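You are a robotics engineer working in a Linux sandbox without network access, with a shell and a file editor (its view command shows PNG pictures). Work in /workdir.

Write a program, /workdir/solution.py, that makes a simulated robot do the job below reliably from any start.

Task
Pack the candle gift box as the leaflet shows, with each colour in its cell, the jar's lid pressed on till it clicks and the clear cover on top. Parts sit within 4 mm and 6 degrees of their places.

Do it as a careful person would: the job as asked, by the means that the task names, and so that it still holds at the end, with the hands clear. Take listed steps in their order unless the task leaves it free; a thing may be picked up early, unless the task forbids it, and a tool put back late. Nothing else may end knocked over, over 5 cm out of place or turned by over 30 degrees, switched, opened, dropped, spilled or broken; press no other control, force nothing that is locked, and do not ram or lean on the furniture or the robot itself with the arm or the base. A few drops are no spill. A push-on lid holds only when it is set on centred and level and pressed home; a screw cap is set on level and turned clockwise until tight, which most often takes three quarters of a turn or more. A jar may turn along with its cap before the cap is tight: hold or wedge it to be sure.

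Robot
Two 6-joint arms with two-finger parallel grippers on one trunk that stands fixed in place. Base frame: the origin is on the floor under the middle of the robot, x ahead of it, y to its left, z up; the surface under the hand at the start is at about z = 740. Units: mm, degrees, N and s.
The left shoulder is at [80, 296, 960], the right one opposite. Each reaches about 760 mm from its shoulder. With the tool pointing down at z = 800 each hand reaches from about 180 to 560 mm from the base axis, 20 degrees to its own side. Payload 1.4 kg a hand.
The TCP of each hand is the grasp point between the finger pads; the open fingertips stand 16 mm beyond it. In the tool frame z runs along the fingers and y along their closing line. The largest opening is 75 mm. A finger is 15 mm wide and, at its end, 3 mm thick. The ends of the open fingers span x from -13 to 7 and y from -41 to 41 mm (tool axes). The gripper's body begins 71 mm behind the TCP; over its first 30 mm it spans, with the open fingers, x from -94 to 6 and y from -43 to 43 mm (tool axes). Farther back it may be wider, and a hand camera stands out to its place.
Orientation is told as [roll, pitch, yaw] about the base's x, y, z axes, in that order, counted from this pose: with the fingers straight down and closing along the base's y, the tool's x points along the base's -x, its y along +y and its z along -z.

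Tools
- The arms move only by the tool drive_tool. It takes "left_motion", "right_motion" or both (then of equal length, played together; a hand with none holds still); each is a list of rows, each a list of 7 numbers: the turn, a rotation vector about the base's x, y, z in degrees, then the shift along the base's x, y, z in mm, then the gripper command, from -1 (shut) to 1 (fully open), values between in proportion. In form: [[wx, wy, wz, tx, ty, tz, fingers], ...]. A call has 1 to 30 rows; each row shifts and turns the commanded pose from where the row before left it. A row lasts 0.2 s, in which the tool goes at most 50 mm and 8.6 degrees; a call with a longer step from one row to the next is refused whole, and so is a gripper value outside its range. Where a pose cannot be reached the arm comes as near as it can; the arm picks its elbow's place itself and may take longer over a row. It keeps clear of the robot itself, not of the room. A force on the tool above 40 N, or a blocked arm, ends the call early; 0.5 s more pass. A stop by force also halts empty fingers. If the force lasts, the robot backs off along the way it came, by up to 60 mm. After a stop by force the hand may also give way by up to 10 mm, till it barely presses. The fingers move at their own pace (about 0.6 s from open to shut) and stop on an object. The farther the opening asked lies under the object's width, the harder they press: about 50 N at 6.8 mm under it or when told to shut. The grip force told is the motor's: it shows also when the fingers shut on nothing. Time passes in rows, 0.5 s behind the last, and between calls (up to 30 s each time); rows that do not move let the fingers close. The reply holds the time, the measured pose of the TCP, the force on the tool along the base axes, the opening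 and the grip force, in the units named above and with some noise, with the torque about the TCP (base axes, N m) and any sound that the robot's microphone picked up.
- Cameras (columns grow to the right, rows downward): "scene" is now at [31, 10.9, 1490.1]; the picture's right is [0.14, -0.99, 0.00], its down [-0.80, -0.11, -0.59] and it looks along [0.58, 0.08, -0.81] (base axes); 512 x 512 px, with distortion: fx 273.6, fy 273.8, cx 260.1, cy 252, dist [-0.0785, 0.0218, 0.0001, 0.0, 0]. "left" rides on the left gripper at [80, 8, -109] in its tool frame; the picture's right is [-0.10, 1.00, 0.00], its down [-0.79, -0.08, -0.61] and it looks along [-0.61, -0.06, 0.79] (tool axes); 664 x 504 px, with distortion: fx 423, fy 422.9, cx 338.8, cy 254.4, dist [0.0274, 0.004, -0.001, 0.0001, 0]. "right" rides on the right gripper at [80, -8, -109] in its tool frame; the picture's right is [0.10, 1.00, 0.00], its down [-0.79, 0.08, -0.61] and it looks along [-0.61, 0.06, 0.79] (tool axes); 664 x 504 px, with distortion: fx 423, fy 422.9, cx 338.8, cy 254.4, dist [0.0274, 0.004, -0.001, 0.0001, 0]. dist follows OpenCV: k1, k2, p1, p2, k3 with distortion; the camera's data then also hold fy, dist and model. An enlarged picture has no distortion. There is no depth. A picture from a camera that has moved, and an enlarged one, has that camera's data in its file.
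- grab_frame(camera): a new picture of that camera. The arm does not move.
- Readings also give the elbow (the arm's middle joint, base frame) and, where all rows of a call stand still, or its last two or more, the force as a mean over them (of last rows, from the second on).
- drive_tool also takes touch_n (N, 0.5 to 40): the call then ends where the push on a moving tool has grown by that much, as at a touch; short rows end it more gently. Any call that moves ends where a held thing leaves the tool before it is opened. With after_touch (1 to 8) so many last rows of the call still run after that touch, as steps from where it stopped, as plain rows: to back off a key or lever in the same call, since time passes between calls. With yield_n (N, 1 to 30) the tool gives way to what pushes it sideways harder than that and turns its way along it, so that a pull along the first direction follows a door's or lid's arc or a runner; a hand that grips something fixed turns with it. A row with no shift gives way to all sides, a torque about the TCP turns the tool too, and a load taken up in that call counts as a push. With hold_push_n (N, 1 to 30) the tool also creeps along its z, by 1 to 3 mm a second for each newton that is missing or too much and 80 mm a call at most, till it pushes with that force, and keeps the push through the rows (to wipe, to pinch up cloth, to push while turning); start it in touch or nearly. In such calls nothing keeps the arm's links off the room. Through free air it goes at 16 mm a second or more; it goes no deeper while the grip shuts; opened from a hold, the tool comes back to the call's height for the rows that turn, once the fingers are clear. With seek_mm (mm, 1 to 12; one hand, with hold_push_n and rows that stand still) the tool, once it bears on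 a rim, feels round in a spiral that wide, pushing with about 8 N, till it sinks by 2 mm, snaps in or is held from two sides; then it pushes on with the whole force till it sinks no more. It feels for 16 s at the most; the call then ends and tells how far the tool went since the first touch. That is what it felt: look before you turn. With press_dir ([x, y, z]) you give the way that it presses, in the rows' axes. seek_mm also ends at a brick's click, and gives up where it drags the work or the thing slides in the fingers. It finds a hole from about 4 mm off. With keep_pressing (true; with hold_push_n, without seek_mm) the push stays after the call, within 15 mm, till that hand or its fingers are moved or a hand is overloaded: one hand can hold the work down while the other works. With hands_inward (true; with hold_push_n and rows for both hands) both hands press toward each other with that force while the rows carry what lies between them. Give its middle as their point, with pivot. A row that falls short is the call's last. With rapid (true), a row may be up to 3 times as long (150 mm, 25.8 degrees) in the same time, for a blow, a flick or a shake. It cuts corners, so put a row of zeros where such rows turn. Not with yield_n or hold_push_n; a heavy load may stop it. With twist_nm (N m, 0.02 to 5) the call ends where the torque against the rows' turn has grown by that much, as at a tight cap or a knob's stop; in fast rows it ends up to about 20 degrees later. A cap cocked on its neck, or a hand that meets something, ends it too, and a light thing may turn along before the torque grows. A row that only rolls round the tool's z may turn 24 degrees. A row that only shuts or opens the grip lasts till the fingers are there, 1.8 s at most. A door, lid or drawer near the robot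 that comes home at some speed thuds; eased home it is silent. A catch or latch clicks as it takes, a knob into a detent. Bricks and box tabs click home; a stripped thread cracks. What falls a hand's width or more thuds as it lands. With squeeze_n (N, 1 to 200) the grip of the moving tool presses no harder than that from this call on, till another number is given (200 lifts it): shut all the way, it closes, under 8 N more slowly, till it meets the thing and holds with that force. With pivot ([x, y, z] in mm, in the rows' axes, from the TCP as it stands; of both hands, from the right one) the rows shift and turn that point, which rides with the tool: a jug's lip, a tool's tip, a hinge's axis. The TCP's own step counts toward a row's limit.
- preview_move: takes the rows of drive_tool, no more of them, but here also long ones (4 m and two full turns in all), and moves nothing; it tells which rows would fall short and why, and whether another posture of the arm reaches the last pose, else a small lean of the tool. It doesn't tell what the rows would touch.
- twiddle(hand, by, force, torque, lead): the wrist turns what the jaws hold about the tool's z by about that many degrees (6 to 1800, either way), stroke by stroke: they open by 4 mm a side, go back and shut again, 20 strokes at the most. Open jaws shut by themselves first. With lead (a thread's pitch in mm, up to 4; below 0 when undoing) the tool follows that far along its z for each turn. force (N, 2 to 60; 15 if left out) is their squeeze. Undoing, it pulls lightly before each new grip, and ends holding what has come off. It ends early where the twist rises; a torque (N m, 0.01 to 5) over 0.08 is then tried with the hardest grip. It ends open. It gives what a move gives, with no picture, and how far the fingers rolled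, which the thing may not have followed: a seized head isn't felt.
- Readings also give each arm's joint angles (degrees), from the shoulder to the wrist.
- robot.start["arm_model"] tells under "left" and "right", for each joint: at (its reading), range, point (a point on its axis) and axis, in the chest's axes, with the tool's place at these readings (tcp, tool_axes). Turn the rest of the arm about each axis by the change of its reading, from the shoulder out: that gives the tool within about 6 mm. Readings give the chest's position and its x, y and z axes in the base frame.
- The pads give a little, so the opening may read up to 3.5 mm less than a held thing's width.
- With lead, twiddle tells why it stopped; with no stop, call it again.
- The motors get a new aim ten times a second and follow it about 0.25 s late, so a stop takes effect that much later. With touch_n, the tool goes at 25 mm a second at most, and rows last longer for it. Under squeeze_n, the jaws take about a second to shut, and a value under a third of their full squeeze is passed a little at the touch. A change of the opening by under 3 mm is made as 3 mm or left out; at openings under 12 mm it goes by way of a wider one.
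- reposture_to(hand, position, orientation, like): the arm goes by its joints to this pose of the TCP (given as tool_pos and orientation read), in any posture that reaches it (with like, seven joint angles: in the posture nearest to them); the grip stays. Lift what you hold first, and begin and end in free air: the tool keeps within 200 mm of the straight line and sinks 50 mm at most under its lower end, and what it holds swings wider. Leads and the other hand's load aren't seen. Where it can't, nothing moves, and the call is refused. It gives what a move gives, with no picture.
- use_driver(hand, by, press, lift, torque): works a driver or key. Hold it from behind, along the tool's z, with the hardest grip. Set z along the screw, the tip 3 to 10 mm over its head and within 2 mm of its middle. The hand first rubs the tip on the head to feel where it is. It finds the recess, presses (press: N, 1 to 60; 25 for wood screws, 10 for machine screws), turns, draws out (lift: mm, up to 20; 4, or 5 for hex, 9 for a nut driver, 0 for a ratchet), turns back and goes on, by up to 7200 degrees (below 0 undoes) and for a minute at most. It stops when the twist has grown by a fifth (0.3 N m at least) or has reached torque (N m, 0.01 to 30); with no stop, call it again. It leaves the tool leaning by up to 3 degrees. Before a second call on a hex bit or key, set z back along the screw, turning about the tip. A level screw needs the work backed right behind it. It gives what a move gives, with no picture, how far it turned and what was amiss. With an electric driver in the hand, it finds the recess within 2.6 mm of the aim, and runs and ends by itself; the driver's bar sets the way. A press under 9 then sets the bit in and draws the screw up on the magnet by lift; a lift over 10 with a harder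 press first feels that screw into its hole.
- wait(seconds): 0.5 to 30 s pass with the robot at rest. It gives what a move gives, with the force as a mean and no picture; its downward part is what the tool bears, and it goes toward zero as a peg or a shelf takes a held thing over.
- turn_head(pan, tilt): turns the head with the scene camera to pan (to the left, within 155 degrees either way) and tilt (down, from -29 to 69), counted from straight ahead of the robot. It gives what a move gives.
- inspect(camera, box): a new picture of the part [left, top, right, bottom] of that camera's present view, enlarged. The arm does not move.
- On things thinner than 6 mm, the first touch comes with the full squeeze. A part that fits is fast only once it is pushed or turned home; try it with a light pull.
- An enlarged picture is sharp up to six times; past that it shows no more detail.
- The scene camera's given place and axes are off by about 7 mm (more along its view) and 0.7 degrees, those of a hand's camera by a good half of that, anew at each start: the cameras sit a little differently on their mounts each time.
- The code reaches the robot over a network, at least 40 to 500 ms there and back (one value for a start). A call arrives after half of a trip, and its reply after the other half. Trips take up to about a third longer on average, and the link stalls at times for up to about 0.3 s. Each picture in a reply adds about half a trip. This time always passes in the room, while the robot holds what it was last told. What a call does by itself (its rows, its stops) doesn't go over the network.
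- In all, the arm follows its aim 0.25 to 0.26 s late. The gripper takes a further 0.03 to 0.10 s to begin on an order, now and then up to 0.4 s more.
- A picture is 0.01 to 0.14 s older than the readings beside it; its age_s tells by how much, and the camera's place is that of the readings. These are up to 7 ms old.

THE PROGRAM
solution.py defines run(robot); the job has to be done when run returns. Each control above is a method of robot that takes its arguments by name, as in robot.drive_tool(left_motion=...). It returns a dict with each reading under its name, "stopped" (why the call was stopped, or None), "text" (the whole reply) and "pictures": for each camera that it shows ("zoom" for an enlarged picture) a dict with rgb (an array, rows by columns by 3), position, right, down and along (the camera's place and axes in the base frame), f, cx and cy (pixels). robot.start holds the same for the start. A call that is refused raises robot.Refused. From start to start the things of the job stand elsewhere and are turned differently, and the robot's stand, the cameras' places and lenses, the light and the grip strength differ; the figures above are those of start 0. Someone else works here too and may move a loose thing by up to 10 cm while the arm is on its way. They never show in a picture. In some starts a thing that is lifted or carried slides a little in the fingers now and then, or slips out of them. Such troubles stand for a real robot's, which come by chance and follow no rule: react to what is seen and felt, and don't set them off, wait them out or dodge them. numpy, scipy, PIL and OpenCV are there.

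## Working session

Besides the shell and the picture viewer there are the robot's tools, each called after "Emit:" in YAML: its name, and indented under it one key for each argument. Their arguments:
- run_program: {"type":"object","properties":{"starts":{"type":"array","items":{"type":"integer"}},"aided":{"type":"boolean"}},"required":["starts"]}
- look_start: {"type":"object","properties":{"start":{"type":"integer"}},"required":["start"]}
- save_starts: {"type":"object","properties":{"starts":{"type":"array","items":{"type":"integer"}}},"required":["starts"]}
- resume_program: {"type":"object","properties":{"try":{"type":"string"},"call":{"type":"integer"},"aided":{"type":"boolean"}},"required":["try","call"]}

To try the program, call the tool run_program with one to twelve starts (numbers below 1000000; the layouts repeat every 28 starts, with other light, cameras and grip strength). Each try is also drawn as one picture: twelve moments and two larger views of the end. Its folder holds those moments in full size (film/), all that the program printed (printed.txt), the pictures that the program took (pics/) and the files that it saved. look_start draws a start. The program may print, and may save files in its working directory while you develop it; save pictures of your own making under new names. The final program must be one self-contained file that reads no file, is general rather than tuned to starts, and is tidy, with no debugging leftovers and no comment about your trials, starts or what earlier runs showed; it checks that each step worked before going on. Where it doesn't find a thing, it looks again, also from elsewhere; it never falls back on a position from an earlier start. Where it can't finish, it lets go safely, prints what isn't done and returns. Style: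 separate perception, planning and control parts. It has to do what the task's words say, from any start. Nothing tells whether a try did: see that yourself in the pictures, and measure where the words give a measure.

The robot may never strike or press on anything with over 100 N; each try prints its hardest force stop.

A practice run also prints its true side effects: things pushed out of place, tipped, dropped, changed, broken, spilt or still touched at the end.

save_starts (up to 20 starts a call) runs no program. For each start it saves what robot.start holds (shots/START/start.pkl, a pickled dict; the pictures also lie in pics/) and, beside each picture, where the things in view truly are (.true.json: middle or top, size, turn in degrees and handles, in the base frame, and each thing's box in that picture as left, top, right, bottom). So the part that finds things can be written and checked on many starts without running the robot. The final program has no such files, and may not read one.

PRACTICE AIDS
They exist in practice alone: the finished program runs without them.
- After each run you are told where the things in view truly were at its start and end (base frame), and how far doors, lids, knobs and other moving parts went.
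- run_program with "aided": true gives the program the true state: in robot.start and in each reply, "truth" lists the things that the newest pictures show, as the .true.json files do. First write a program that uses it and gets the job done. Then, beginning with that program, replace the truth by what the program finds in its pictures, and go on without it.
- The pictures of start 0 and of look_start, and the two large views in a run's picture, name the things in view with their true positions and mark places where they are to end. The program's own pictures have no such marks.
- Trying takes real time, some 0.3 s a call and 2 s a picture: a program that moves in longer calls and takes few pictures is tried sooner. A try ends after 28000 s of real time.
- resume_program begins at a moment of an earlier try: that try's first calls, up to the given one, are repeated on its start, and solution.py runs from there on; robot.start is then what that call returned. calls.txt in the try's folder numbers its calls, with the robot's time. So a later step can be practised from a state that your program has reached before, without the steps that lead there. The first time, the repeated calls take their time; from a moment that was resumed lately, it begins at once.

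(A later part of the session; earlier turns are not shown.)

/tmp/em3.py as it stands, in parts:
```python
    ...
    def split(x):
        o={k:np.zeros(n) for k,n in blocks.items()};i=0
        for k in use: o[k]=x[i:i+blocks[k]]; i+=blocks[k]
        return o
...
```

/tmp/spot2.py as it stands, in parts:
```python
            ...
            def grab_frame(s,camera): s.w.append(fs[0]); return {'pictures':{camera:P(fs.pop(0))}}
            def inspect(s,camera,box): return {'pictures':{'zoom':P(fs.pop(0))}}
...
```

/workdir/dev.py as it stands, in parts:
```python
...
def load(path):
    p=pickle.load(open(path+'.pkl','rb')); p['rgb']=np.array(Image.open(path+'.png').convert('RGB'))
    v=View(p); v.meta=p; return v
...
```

View /tmp/s119c.png

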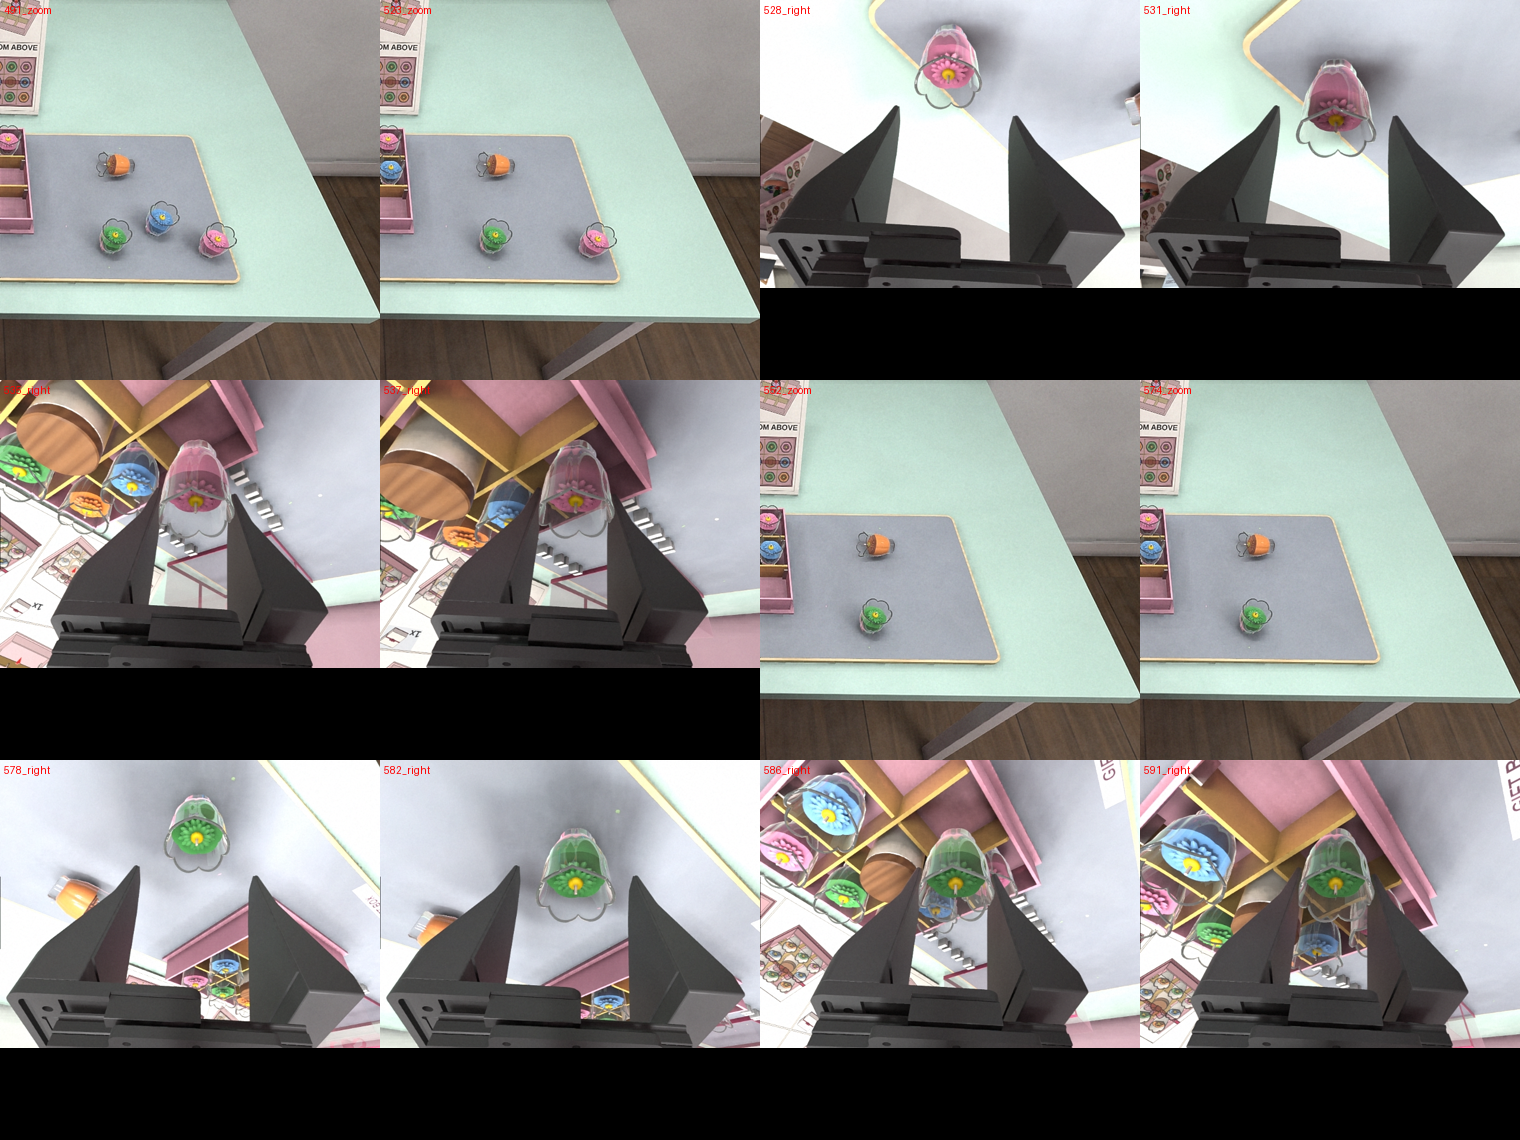

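```bash
cd /workdir; python3 - <<'E'
from PIL import Image, ImageDraw
import glob,os,json
run='039_start119'
ps=sorted(glob.glob(f'runs/{run}/pics/*_zoom.png'))
names=[os.path.basename(p)[:-4] for p in ps]
nums=[int(n[:3]) for n in names]
mid=[n for n,k in zip(names,nums) if k-1 in nums and k+1 in nums and 17<k<492]
print(mid)
w=300
cols=5
S=Image.new('RGB',(cols*w,((len(mid)+cols-1)//cols)*w))
for k,n in enumerate(mid):
    im=Image.open(f'runs/{run}/pics/{n}.png').convert('RGB'); im=im.resize((w,w)); ImageDraw.Draw(im).text((4,4),n,fill=(255,0,0)); S.paste(im,((k%cols)*w,(k//cols)*w))
S.save('/tmp/s119d.png')
E
cat src/devlog.py | head -80; cp solution.py /tmp/final_039.py
```

```text
['018_zoom', '091_zoom', '136_zoom', '209_zoom', '252_zoom', '287_zoom', '314_zoom', '358_zoom', '366_zoom', '394_zoom', '428_zoom', '457_zoom', '491_zoom']
from work import *
import pickle, copy
from PIL import Image
np.set_printoptions(precision=2,suppress=True,linewidth=200)
class DEV:
    n=0; tag=''; arms={}; scene=None; truth=None; alltruth={}; last={}
    def report():
        sc=DEV.scene; tr=DEV.alltruth.get('survey')
        log('SURVEY',len(sc.parts),'box',sc.box[:2,3],'%.2f'%yaw_of(sc.box))
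        for p in sc.parts:
            loc=inv(sc.box)@p.pose; key=id(p)
            if key not in DEV.last or norm(DEV.last[key]-loc[:3,3])>1 or p.share<ENOUGH[p.kind]+.07:
                log('     ',p.name,loc[:3,3],'tilt %.1f yaw %.1f share %.2f'%(tilt_of(loc),yaw_of(loc),p.share))
            DEV.last[key]=loc[:3,3]
    def finish():
        pickle.dump(PLAYS,open('plays.pkl','wb'))
def dev_state():
    return {h:dict(q=a.q.copy(),x=a.tracker.x.copy(),cov=a.tracker.cov.copy(),opening=a.opening,aim=a.aim.copy(),clock=a.reply['clock'],
                   load=a.load and (a.load.part.kind,a.load.part.colour,a.load.held.copy())) for h,a in DEV.arms.items()}
def scene_state():
    s=DEV.scene
    return s and dict(box=s.box,board=s.board,leaflet=s.leaflet,error=s.error,balance=s.balance,scheme=s.scheme,stock=dict(s.stock),parts=[(p.kind,p.colour,p.pose.copy()) for p in s.parts])
def take_picture(robot,camera,box=None):
    r=robot.grab_frame(camera=camera) if box is None else robot.inspect(camera=camera,box=[int(v) for v in box])
    p=dict(list(r['pictures'].values())[0]); v=View(p)
    name='v%03d_%s%s_%s'%(DEV.n,camera[0],'' if box is None else 'z',DEV.tag); DEV.n+=1
    Image.fromarray(p.pop('rgb')).save(name+'.png',compress_level=1)
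    p.update(cam=camera,box=box,truth=r.get('truth'),arms=dev_state(),scene=scene_state())
    pickle.dump(p,open(name+'.pkl','wb')); v.name=name[:4]
    return v
LOG=open('log.txt','w',buffering=1)
def log(*a): print(*a,file=LOG)
PLAYS=[]
_play=Arm.play
def _logged_play(self,aims,**o):
    q0=self.q.copy(); a0=self.aim.copy()
    try: _play(self,aims,**o)
    finally:
        PLAYS.append(dict(hand=self.hand,q0=q0,aim0=a0,aims=np.atleast_2d(aims).copy(),q=self.q.copy(),lead=self.lag.x.copy(),F=self.force.copy(),clock=self.reply['clock'],tag=DEV.tag,w=self.opening,n=DEV.n))
        ex=[l for l in self.reply['text'].split('\n') if l.strip() and not l.startswith(('left','right','chest','clock','head','stops so'))]
        if ex: log('      TEXT',*ex)
Arm.play=_logged_play
```

View /tmp/s119d.png

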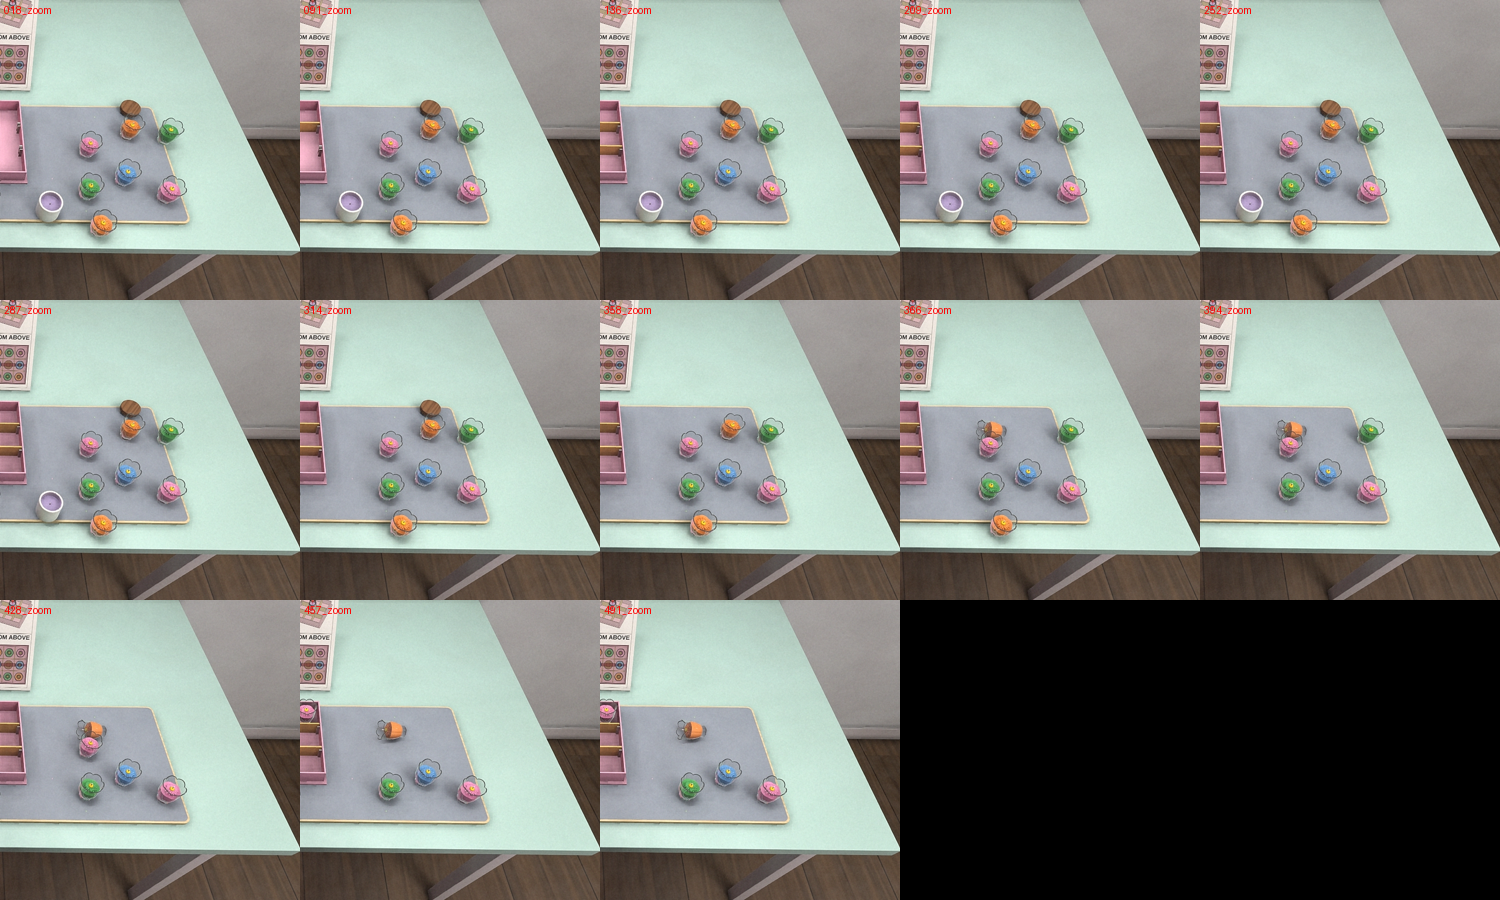

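```bash
cd /workdir; ls runs/039_start119/pics | grep png | awk -F_ '$1>=313 && $1<=396' | tr '\n' ' '; echo; sed -n 285,372p runs/039_start119/calls.txt | tr '\n' '|'; python3 - <<'E'
from PIL import Image, ImageDraw
import glob,os,json
run='039_start119'
names=[os.path.basename(p)[:-4] for p in sorted(glob.glob(f'runs/{run}/pics/*.png'))]
pick=[n for n in names if 316<=int(n[:3])<=378 and ('zoom' not in n or n[:3] in('358','366'))]
w=500;cols=3
S=Image.new('RGB',(cols*w,((len(pick)+cols-1)//cols)*400))
for k,n in enumerate(pick):
    im=Image.open(f'runs/{run}/pics/{n}.png').convert('RGB'); im.thumbnail((w,400)); ImageDraw.Draw(im).text((4,4),n,fill=(255,0,0)); S.paste(im,((k%cols)*w,(k//cols)*400))
    j=json.load(open(f'runs/{run}/pics/{n}.json')); print(n,j['position'],j['along'])
S.save('/tmp/s119e.png')
E
```

```text
313_zoom.png 314_zoom.png 315_zoom.png 318_right.png 322_right.png 331_right.png 338_right.png 351_right.png 357_zoom.png 358_zoom.png 359_zoom.png 363_right.png 365_zoom.png 366_zoom.png 367_zoom.png 370_right.png 373_right.png 377_right.png 384_right.png 393_zoom.png 394_zoom.png 395_zoom.png 
285 506.2 s drive_tool|286 508.5 s drive_tool|287 513.5 s drive_tool|288 513.6 s grab_frame|289 515.3 s drive_tool|290 516.3 s drive_tool|291 517.3 s drive_tool|292 519.5 s drive_tool|293 520.5 s drive_tool|294 521.6 s drive_tool|295 521.7 s grab_frame|296 523.4 s drive_tool|297 524.5 s drive_tool|298 525.5 s drive_tool|299 526.5 s drive_tool|300 527.5 s drive_tool|301 529.1 s drive_tool|302 530.1 s drive_tool|303 531.8 s drive_tool|304 533.2 s drive_tool|305 534.6 s drive_tool|306 535.8 s drive_tool|307 535.9 s grab_frame|308 537.9 s drive_tool|309 538.9 s drive_tool|310 540.3 s drive_tool|311 542.5 s drive_tool|312 548.6 s drive_tool|313 548.7 s inspect|314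 548.9 s inspect|315 549.0 s inspect|316 550.7 s drive_tool|317 555.5 s drive_tool|318 555.6 s grab_frame|319 560.6 s drive_tool|320 560.7 s inspect|321 560.9 s inspect|322 561.0 s inspect|323 562.8 s drive_tool|324 567.7 s drive_tool|325 567.8 s grab_frame|326 569.5 s drive_tool|327 572.0 s drive_tool|328 572.1 s grab_frame|329 575.2 s drive_tool|330 577.7 s drive_tool|331 583.6 s drive_tool|332 583.7 s grab_frame|333 585.3 s drive_tool|334 586.5 s drive_tool|335 587.5 s drive_tool|336 590.1 s drive_tool|337 591.1 s drive_tool|338 591.2 s grab_frame|339 592.8 s drive_tool|340 593.8 s drive_tool|341 594.8 s drive_tool|342 596.4 s drive_tool|343 597.4 s drive_tool|344 598.8 s drive_tool|345 601.1 s drive_tool|346 607.9 s drive_tool|347 608.0 s inspect|348 608.2 s inspect|349 608.4 s inspect|350 609.9 s drive_tool|351 614.7 s drive_tool|352 614.8 s grab_frame|353 616.6 s drive_tool|354 619.0 s drive_tool|355 619.1 s grab_frame|356 620.3 s drive_tool|357 621.3 s drive_tool|358 622.3 s drive_tool|359 623.5 s drive_tool|360 624.5 s drive_tool|361 627.5 s drive_tool|362 629.9 s drive_tool|363 634.9 s drive_tool|364 635.0 s grab_frame|365 636.6 s drive_tool|366 637.6 s drive_tool|367 638.6 s drive_tool|368 641.2 s drive_tool|369 642.4 s drive_tool|370 642.5 s grab_frame|371 644.0 s drive_tool|372 645.0 s drive_tool|318_right [511.7, -375.0, 872.0] [0.9238, -0.0941, -0.3713]
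322_right [506.3, -383.2, 838.4] [0.9162, -0.0987, -0.3885]
331_right [419.0, -89.6, 913.9] [0.7691, 0.5152, -0.3781]
338_right [421.5, -93.7, 895.6] [0.7626, 0.5169, -0.3889]
351_right [419.7, -93.0, 883.5] [0.7674, 0.52, -0.3751]
358_zoom [30.8, -0.0, 1488.9] [0.5736, -0.0005, -0.8191]
363_right [451.6, -451.3, 889.4] [0.7851, 0.5841, -0.2059]
366_zoom [30.8, -0.0, 1488.9] [0.5736, -0.0005, -0.8191]
370_right [258.1, -141.2, 881.3] [0.5527, -0.7889, -0.2684]
373_right [255.6, -142.4, 835.7] [0.5577, -0.7878, -0.2615]
377_right [504.5, -76.2, 888.3] [0.5828, 0.7881, -0.198]
```

View /tmp/s119e.png

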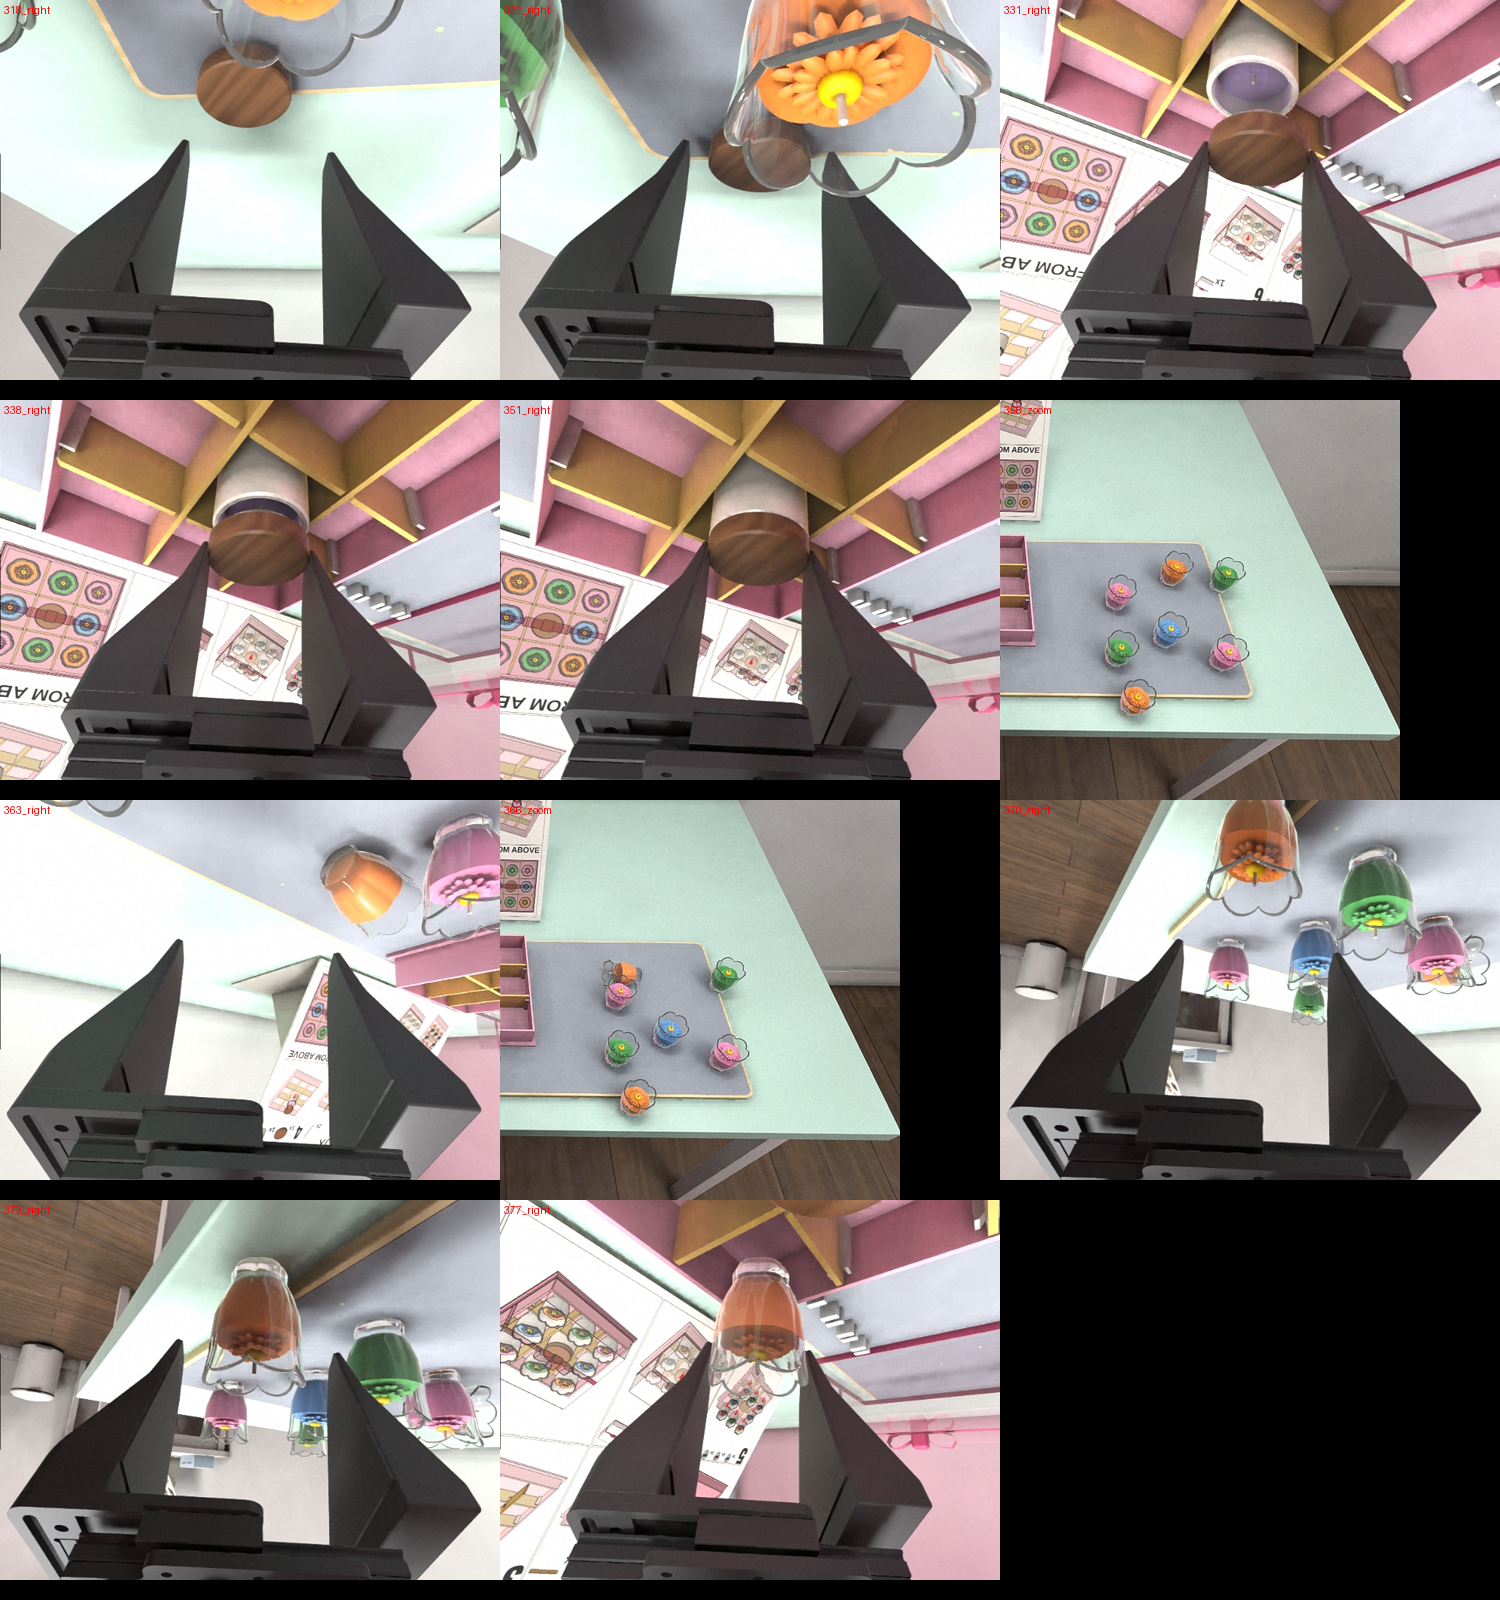

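```bash
cd /workdir; cat > solution.py <<'E'
def run(robot):
    print(robot.start["text"])
    r = robot.grab_frame(camera="scene")
    for t in r.get("truth") or []:
        if "tulip" in str(t): print(t)
    robot.grab_frame(camera="right")
    robot.inspect(camera="scene", box=[300, 170, 440, 310])
E
python3 - <<'E'
from PIL import Image, ImageDraw
import glob,os,re
def around(run,call):
    calls=[l.split() for l in open(f'runs/{run}/calls.txt')]
    pic=[int(c[0]) for c in calls if c[-1] in('grab_frame','inspect')]
    names=[os.path.basename(p)[:-4] for p in sorted(glob.glob(f'runs/{run}/pics/*.png'))][3:]
    assert len(pic)==len(names),(len(pic),len(names))
    k=next(i for i,c in enumerate(pic) if c>call)
    return [(run,n) for n in names[k-1:k+3]]
items=[]
for run,call in [('039_start114',297),('039_start114',473),('039_start117',538),('039_start120',467),('039_start119',598)]:
    items+=around(run,call)
w=340
S=Image.new('RGB',(4*w,5*w))
for k,(run,n) in enumerate(items):
    im=Image.open(f'runs/{run}/pics/{n}.png').convert('RGB'); im.thumbnail((w,w)); ImageDraw.Draw(im).text((4,4),run[4:]+' '+n,fill=(255,0,0)); S.paste(im,((k%4)*w,(k//4)*w))
S.save('/tmp/slips.png')
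E
```

```text
(no output)
```

View /tmp/slips.png

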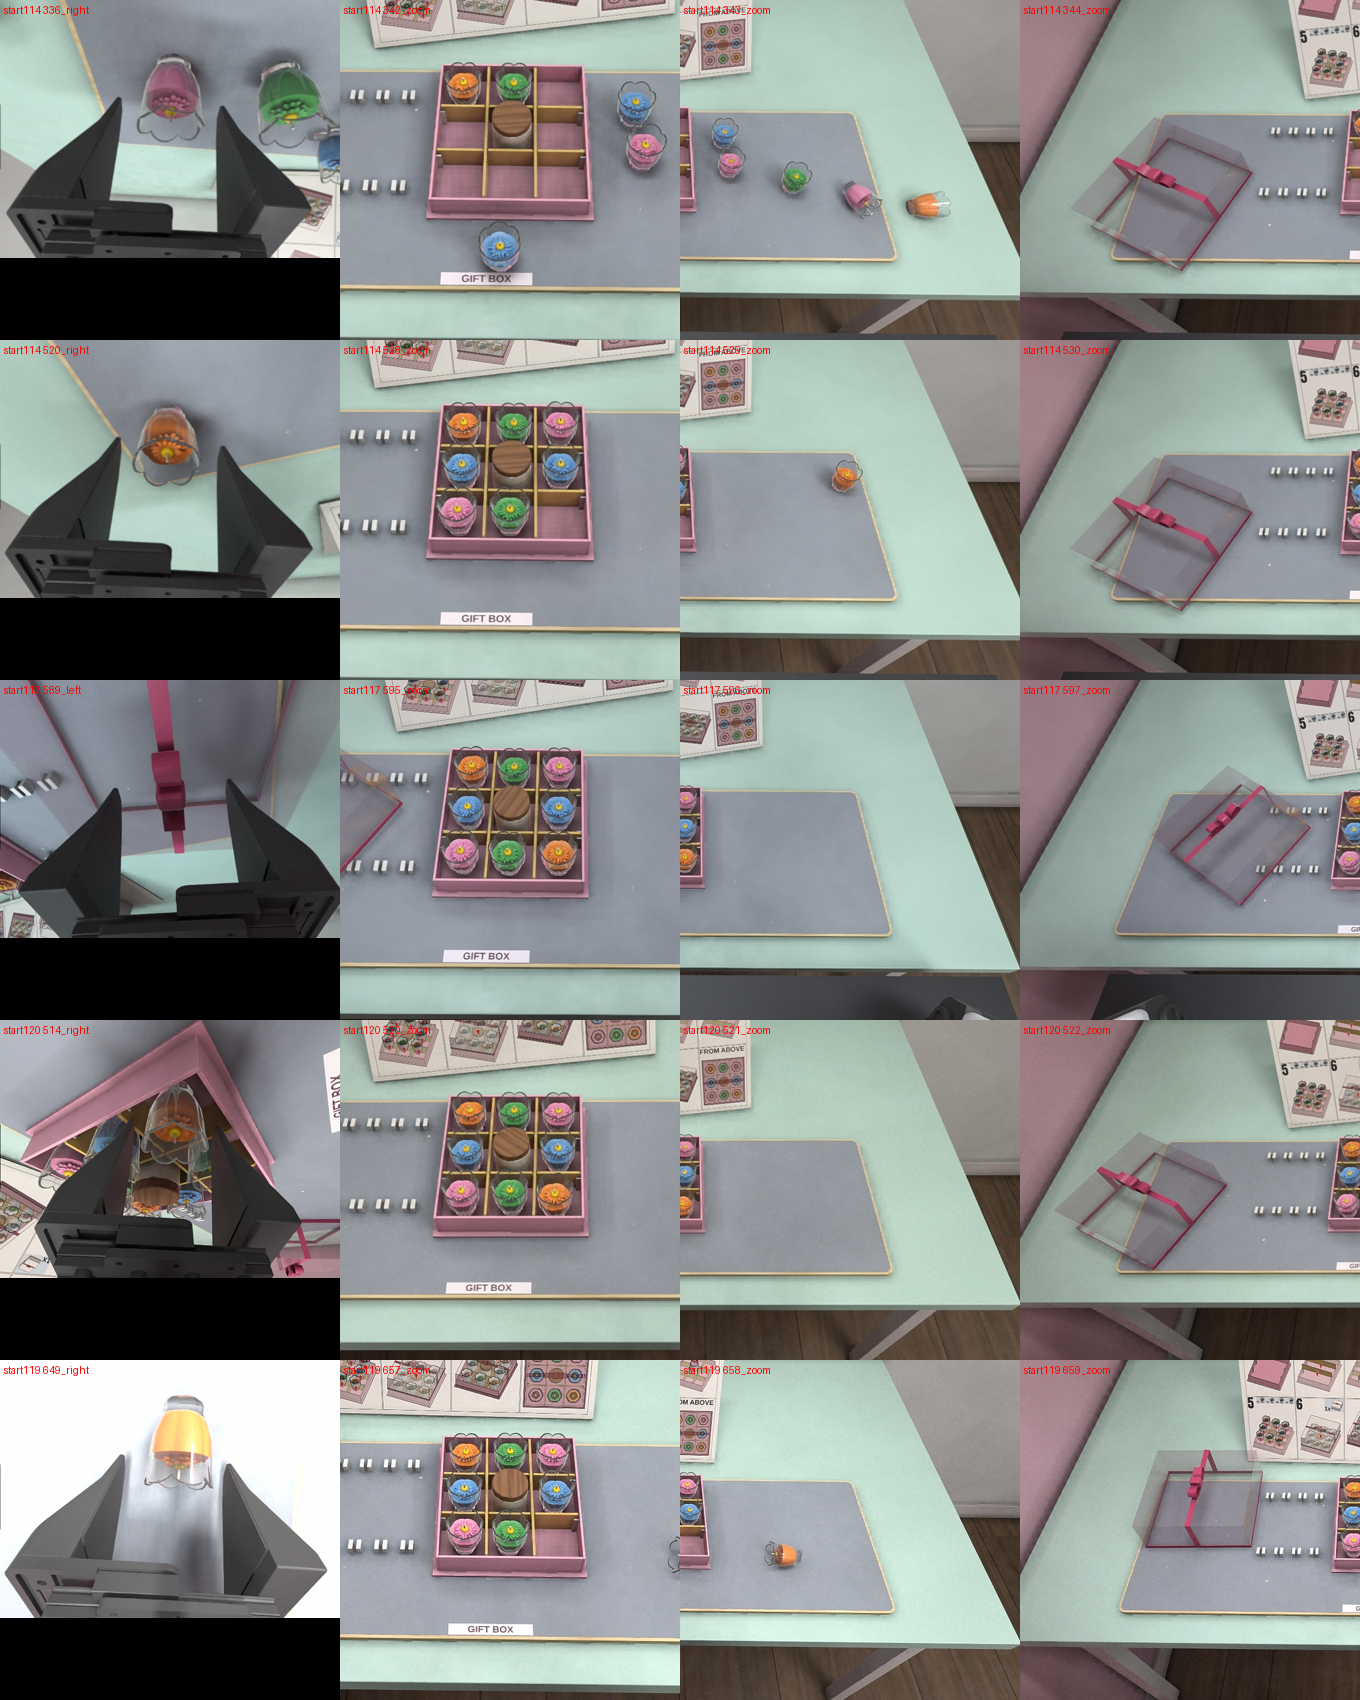

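Emit:
resume_program:
  try: "039_start119"
  call: 554
  aided: true

```text
start 119: the program ran to its end; ended at 943 s after 3 calls; force stops 1, the hardest at 40 N; side effects: gift board is still touched; picture: runs/040_start119/film.png
truly, at the start (base frame, mm): short card divider middle [533.0, 195.0, 766.0], turned 0.0 degrees; short card divider middle [533.0, 162.0, 766.0], turned 0.0 degrees; long card divider middle [533.0, 129.0, 766.0], turned 0.0 degrees; long card divider middle [533.0, 96.0, 766.0], turned 0.0 degrees; pink tulip gift candle middle [402.0, -408.0, 776.0], turned -2.0 degrees; pink tulip gift candle middle [509.0, -266.0, 776.0], turned -6.0 degrees; green tulip gift candle middle [407.0, -249.0, 776.0], turned 135.0 degrees; green tulip gift candle middle [547.0, -448.0, 776.0], turned 177.0 degrees; orange tulip gift candle middle [332.0, -262.0, 767.0], turned 160.0 degrees; blue tulip gift candle middle [440.0, -330.0, 776.0], turned 62.0 degrees; blue tulip gift candle middle [384.0, -46.0, 776.0], turned -52.0 degrees; white jar candle middle [369.0, -165.0, 773.0], turned -21.0 degrees; clear box cover middle [573.0, 318.0, 794.0], turned -179.0 degrees; shallow pink gift box middle [533.0, -35.0, 768.0], turned -90.0 degrees; gift box board middle [498.0, -10.0, 751.0], turned -90.0 degrees
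truly, at the end (base frame, mm): short card divider middle [500.0, -33.0, 771.0], turned -90.0 degrees; short card divider middle [562.0, -33.0, 771.0], turned -90.0 degrees; long card divider middle [531.0, -4.0, 771.0], turned 0.0 degrees; long card divider middle [531.0, -62.0, 771.0], turned 0.0 degrees; pink tulip gift candle middle [471.0, 23.0, 781.0], turned 90.0 degrees; pink tulip gift candle middle [594.0, -91.0, 781.0], turned 30.0 degrees; green tulip gift candle middle [469.0, -33.0, 781.0], turned 150.0 degrees; green tulip gift candle middle [593.0, -35.0, 781.0], turned -90.0 degrees; orange tulip gift candle middle [561.0, -284.0, 768.0], turned 13.0 degrees; orange tulip gift candle middle [592.0, 24.0, 781.0], turned -90.0 degrees; blue tulip gift candle middle [532.0, -92.0, 781.0], turned 90.0 degrees; blue tulip gift candle middle [532.0, 25.0, 781.0], turned -29.0 degrees; white jar candle middle [530.0, -33.0, 778.0], turned 9.0 degrees; clear box cover middle [573.0, 318.0, 794.0], turned -179.0 degrees; wooden jar lid middle [530.0, -33.0, 804.0], turned 4.0 degrees; shallow pink gift box middle [531.0, -33.0, 768.0], turned -90.0 degrees
clock: 942.7
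left_tool_pos: [308.0, 424.0, 1221.1]
left_orientation: [0.4, -58.5, 29.5]
left_contact_force: [0.5, -0.7, 0.6]
left_wrist_torque: [0.0, 0.03, 0.04]
left_grip_width: 52.8
left_gripper_force: 0.1
left_joint angles: [-24.0, -22.3, 0.0, 80.5, 63.5, 95.1, 2.9]
left_elbow: [-12.8, 266.8, 1203.9]
right_tool_pos: [596.1, -245.0, 796.0]
right_orientation: [-16.4, 25.2, 80.2]
right_contact_force: [-11.5, -3.8, 2.8]
right_wrist_torque: [0.08, 0.14, -0.1]
right_grip_width: 67.6
right_gripper_force: 0.1
right_joint angles: [18.4, 78.8, 0.0, 28.6, 68.9, 119.5, -66.5]
right_elbow: [325.0, -212.0, 1010.8]
right joints allow a turn about the tool's z of: [0.0, -50.0]
chest position: [-0.1, 0.0, 959.8]
chest axes: [[1.0, -0.0001, 0.0001], [0.0001, 1.0, -0.0001], [-0.0001, 0.0001, 1.0]]
head pan, tilt: [0.0, 55.0]
stops so far: 1, the hardest at 40 N
stopped in row 9 (right hand): the force on the tool passed its limit at 40 N (the readings are from after the stop); the commanded pose is now the measured one
{'name': 'pink tulip gift candle', 'centre': [471.0, 23.0, 781.0], 'size': [44.0, 44.0, 54.0], 'yaw': 90.0, 'tilt': 0, 'foot_top_z': [754.0, 808.0]}
{'name': 'pink tulip gift candle', 'centre': [594.0, -91.0, 781.0], 'size': [44.0, 44.0, 54.0], 'yaw': 30.0, 'tilt': 0, 'foot_top_z': [754.0, 808.0]}
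{'name': 'green tulip gift candle', 'centre': [469.0, -33.0, 781.0], 'size': [44.0, 44.0, 54.0], 'yaw': 150.0, 'tilt': 0, 'foot_top_z': [754.0, 808.0]}
{'name': 'green tulip gift candle', 'centre': [593.0, -35.0, 781.0], 'size': [44.0, 44.0, 54.0], 'yaw': -90.0, 'tilt': 0, 'foot_top_z': [754.0, 808.0]}
{'name': 'orange tulip gift candle', 'centre': [592.0, 24.0, 781.0], 'size': [44.0, 44.0, 54.0], 'yaw': -90.0, 'tilt': 0, 'foot_top_z': [754.0, 808.0]}
{'name': 'blue tulip gift candle', 'centre': [532.0, -92.0, 781.0], 'size': [44.0, 44.0, 54.0], 'yaw': 90.0, 'tilt': 0, 'foot_top_z': [754.0, 808.0]}
{'name': 'blue tulip gift candle', 'centre': [532.0, 25.0, 781.0], 'size': [44.0, 44.0, 54.0], 'yaw': -29.0, 'tilt': 0, 'foot_top_z': [754.0, 808.0]}
```

```bash
cd /workdir; cp /tmp/final_039.py solution.py; cmp solution.py runs/039_start119/solution.py && echo restored; ls runs/040_start119/pics; sed -n 1465,1680p solution.py
```

```text
restored
610_scene.json
610_scene.png
611_right.json
611_right.png
612_zoom.json
612_zoom.png
# A finger's back edge and its thickness at some levels along the tool's z.
FINGER_LEVELS = [-55.0, -41.0, -28.0, -15.0, -3.0, 6.0, FINGER_TIP]
FINGER_BACK, FINGER_THICK = [-68, -57, -45, -33, -20.6, -13.6, -4.5], [24, 20, 14, 8.6, 6, 4.4, 3]


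class Block:
    """An obstacle between two corners in a frame."""

    def __init__(self, frame, low, high):
        low, high = np.asarray(low, float), np.asarray(high, float)
        middle = frame @ pose(None, (low + high) / 2)
        self.back, self.half = inv(middle), (high - low) / 2
        self.middle, self.extent = middle[:3, 3], np.abs(middle[:3, :3]) @ self.half

    def excess(self, local):
        return np.abs(local) - self.half

    def distance(self, points):
        over = self.excess(apply(self.back, points))
        return np.sqrt((np.maximum(over, 0) ** 2).sum(-1)) + np.minimum(over.max(-1), 0)


class Drum(Block):
    """A round thing that widens evenly from its foot to its top."""

    def __init__(self, frame, foot, top, height):
        super().__init__(frame, (-top, -top, 0), (top, top, height))
        self.foot, self.top = foot, top

    def excess(self, local):
        radius = np.interp(local[..., 2], [-self.half[2], self.half[2]], [self.foot, self.top])
        return np.stack([np.hypot(local[..., 0], local[..., 1]) - radius, np.abs(local[..., 2]) - self.half[2]], -1)


def solids_of(part, place=None):
    place = part.pose if place is None else place
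    if part.kind in ROUND:
        return [Drum(place, 17 if part.kind == "tulip" else 23, part.size[0], part.size[2])]
    body = [Block(place, part.size * (-1, -1, 0), part.size)]
    return body + [Block(place, (-37, -10, 72), (37, 10, KNOT_TOP))] * (part.kind == "cover")


def obstacles_in(scene, skip=None):
    """The furniture, the robot's trunk and shelf, and all parts but one."""
    base = np.eye(4)
    found = [Block(base, (150, -900, 700), (1200, 900, TABLE_Z)), Block(base, (-100, -100, 0), (85, 100, 1500)),
             Block(base, (-100, -460, 820), (170, 460, 882)),
             Block(scene.board, (*-BOARD_HALF, TABLE_Z - BOARD_Z), (*BOARD_HALF, 0)),
             Block(scene.board, (-500, 650, -10), (600, 700, 700)),
             Block(scene.leaflet, (-8, -LEAFLET_HALF, -30), (LEAFLET_HEIGHT, LEAFLET_HALF, 4))]
    found += [Block(scene.board, (x - 5, 96, 0), (x + 5, 215, 13)) for x in (-30, 100)]
    found += [Block(scene.box, *block) for block in box_blocks()]
    return found + [solid for part in scene.parts if part is not skip for solid in solids_of(part)]


def shell_points(low, high, spacing):
    """Points on the faces of a block."""
    axes = [np.linspace(a, b, max(2, math.ceil((b - a) / spacing) + 1)) for a, b in zip(low, high)]
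    grid = np.stack(np.meshgrid(*axes), -1).reshape(-1, 3)
    return grid[((grid == low) | (grid == high)).any(1)]


def skin_of(part):
    """Points on a part, in its own frame."""
    if part.kind in ROUND:
        return np.vstack([part.corners(), [0, 0, 0]])
    return shell_points(part.size * (-1, -1, 0), part.size, 12 if part.kind in CARDS else 24)


def finger_hull(opening):
    """Points (x, y, z, padding) on the fingers, in the tool frame."""
    rows = []
    for z in (FINGER_TIP, 11, 6, 1, -4, -10, -16, -24, -32, -42, -55):
        back, thick = np.interp(z, FINGER_LEVELS, FINGER_BACK), np.interp(z, FINGER_LEVELS, FINGER_THICK)
        for x in np.linspace(back, FINGER_FRONT, 3 if z > 0 else 4):
            rows += [[x, sign * (opening / 2 + y), z, 0] for sign in (1, -1) for y in (0, thick)]
    return np.array(rows, float)


def body_hull():
    """The same for the gripper's body, the wrist and the camera on its stalk."""
    body = shell_points((-92, -46, -100), (4, 46, -70), 24)
    rows = [[x, y, z, 7] for x, y, z in body if z > -80 or x in (-92, 4)]
    rows += [[-44, 0, -130, 52], [-44, 0, -170, 52]] + [[x, 0, -128, 16] for x in (20, 40, 60)]
    return np.array(rows + [[87, y, -118, 25] for y in (-8, 8)], float)


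def hand_hull(opening, load=()):
    return np.vstack([finger_hull(opening), body_hull()] + [[*point, 0] for point in load])


def clearance(tools, hull, obstacles):
    """The least distance between the hull at each pose and any obstacle, up to FAR."""
    tools = np.asarray(tools).reshape(-1, 4, 4)
    points = (hull[:, :3] @ tools[:, :3, :3].transpose(0, 2, 1) + tools[:, None, :3, 3]).reshape(-1, 3)
    pads = np.tile(hull[:, 3], len(tools))
    least, reach = np.full(len(points), FAR), pads + FAR
    x, y, z = np.ascontiguousarray(points.T)
    for obstacle in obstacles if len(tools) else ():
        near = np.flatnonzero(z - reach < obstacle.middle[2] + obstacle.extent[2])
        for axis, values in enumerate((x, y)):
            near = near[np.abs(values[near] - obstacle.middle[axis]) - reach[near] < obstacle.extent[axis]]
        least[near] = np.minimum(least[near], obstacle.distance(points[near]) - pads[near])
    return least.reshape(len(tools), len(hull)).min(1)


def raised(tracker, q, height, inward=0.0):
    """Readings that put the tool higher and nearer to the shoulder, as far as the joints allow."""
    tool = tracker.tool(q)
    back = unit((arm_root(tracker.hand) - tool[:3, 3]) * [1, 1, 0])
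    lifted = tracker.solve(shifted(tool, UP * height + back * inward))[0]
    return np.clip(lifted, JOINT_LOW + 2, JOINT_HIGH - 2) if height or inward else q


def within_reach(tracker, tool):
    """The pose, drawn towards the shoulder till the arm reaches it with ease."""
    root = arm_root(tracker.hand)
    while tracker.solve(tool)[1] < 8 and norm((root - tool[:3, 3])[:2]) > 350:
        tool = shifted(tool, 15 * unit((root - tool[:3, 3]) * (1, 1, 0)))
    return tool


def vantage(tracker, part, hover):
    """Where to look at a part from: the hover, unless the hand leans so far there that it would see over the cover."""
    lean = math.degrees(math.atan2(-hover[2, 0], -hover[2, 2]))
    if part.kind != "cover" or lean < 35:
        return hover
    return within_reach(tracker, hover @ pose(axis_rot(1, lean - 28)))


def route(tracker, start, goal, hull, obstacles):
    """A path of readings over the obstacles, and how far it falls short of the wanted room."""
    ends = tracker.tool(np.array([start, goal]))
    room = clearance(ends, hull, obstacles)
    level = ends[:, 2, 3].max()
    best = None
    for height, inward in ((None, 0), (0, 0), (25, 0), (50, 0), (80, 0), (120, 20), (120, 80), (180, 60)):
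        stops = [start, goal]
        if height is not None:
            stops[1:1] = [raised(tracker, q, level + height - t[2, 3], inward) for q, t in zip(stops, ends)]
        path = np.vstack([np.linspace(a, b, 2 + int(np.abs(b - a).max() / 2))[1:] for a, b in zip(stops, stops[1:])])
        tools = tracker.tool(path)
        away = np.array([[norm(g[3:]) + 2 * norm(g[:3]) for g in (gap(t, end) for end in ends)] for t in tools])
        wanted = np.minimum((room - 1 + 0.25 * away).min(1), 28)
        lack = float((wanted - clearance(tools, hull, obstacles)).max())
        if best is None or lack < best[1] - 1:
            best = path, lack
        if lack <= 0:
            break
    return best


# ---------------------------------------------------------------- planning: grasps and transfers

# How deep the fingers reach, what they read on the part, their squeeze, their openings to let go and
# to approach, the height from which the part is brought down, and roughly its mass.
Grip = namedtuple("Grip", "depth width squeeze release approach hover mass")
GRIPS = {"short": Grip(15, 2.2, 200, 14, 22, 48, 0.01),
         "long": Grip(15, 2.2, 200, 14, 22, 48, 0.01),
         "jar": Grip(15, 45.6, 40, 55, 70, 46, 0.1),
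         "lid": Grip(7.5, 45, 200, 55, 70, 32, 0.01),
         "closed jar": Grip(20, 45.6, 40, 55, 70, 46, 0.11),
         "tulip": Grip(17, 42, 35, 53, 68, 46, 0.08),
         "cover": Grip(13, 19.2, 200, 33, 74, 66, 0.06)}
# Where along its length a divider may be taken.
CARD_HOLDS = {"short": (-64, -48, -14, 0, 14, 48, 64), "long": range(-60, 61, 15)}
# One pick and place: the tool's pose at the pick, and the part's pose at the end.
Leg = namedtuple("Leg", "cost hand part pick drop")
# The costs of a second pick, of each time that a grasp has failed, and of a grasp that cannot be made.
EXTRA_LEG, FAILED_BEFORE, NEVER = 22.0, 10.0, 1e4
PAD = np.array([[x, 0, z] for z in np.linspace(-20, FINGER_TIP, 37)
                for x in np.linspace(np.interp(z, FINGER_LEVELS, FINGER_BACK), FINGER_FRONT, 9)])


def top_grasp(lean, top, depth):
    """The tool pose at which the pads reach that deep below a point, centred on it."""
    rot = tool_rot(0, lean)
    pad = PAD @ rot.T
    low = pad[:, 2].min()
    return pose(rot, np.subtract(top, [pad[pad[:, 2] < low + depth, 0].mean(), 0, low + depth]))


def turns_of(part):
    """The turns about its axis after which a part looks the same."""
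    return np.array([pose(axis_rot(2, yaw)) for yaw in range(0, 360, 10 if part.kind in ROUND else 180)])


def grasps_of(part, lying=False):
    """Tool poses in the part's frame, by variant and by turn about the part's axis, and each variant's cost."""
    depth, top = GRIPS[part.kind].depth, KNOT_TOP if part.kind == "cover" else part.size[2]
    # Leaning far back, the fingers' broad roots would come down on the cover's top.
    leans = (-55, -48, -40) * (part.kind != "cover") + (-30, -20, -10, 0, 10, 18, 25, 31, 37, 43, 49, 55)
    offsets, per_mm = ((-4, 0, 4), 1.0) if tilt_of(part.pose) > 45 else (CARD_HOLDS.get(part.kind, (0,)), 0.08)
    cheap_lean = 100 if part.kind == "lid" else 250
    variants = [(top_grasp(lean, (offset, 0, top), depth), per_mm * abs(offset) + lean ** 2 / cheap_lean)
                for lean in leans for offset in offsets]
    if lying:
        rots = [tool_rot(0, sign * lean) for sign in (1, -1) for lean in (65, 75, 85, 95, 105, 115, 122, 128, 133, 138)]
        variants = [(pose(rot, UP * height - rot @ (0, 0, 9)), (38 - height) / 2)
                    for rot in rots for height in (38, 28)]
    return np.array([turns_of(part) @ grasp for grasp, _ in variants]), np.array([cost for _, cost in variants])


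def alike(tools, other):
    """Which of these tool poses lie within 14 degrees and 20 mm of another."""
    cosine = ((tools[..., :3, :3] * other[:3, :3]).sum((-2, -1)) - 1) / 2
    return (cosine > math.cos(math.radians(14))) & (np.linalg.norm(tools[..., :3, 3] - other[:3, 3], axis=-1) < 20)


def phase_of(part, place):
    """The turn about a tilted round part's axis that brings its y axis level."""
    return math.degrees(math.atan2(place[2, 1], place[2, 0])) if part.kind in ROUND and tilt_of(place) > 3 else 0.0


class Planner:
    """Chooses hand, grasp and, where one pick is not enough, a spot to set a part down on the way."""
```

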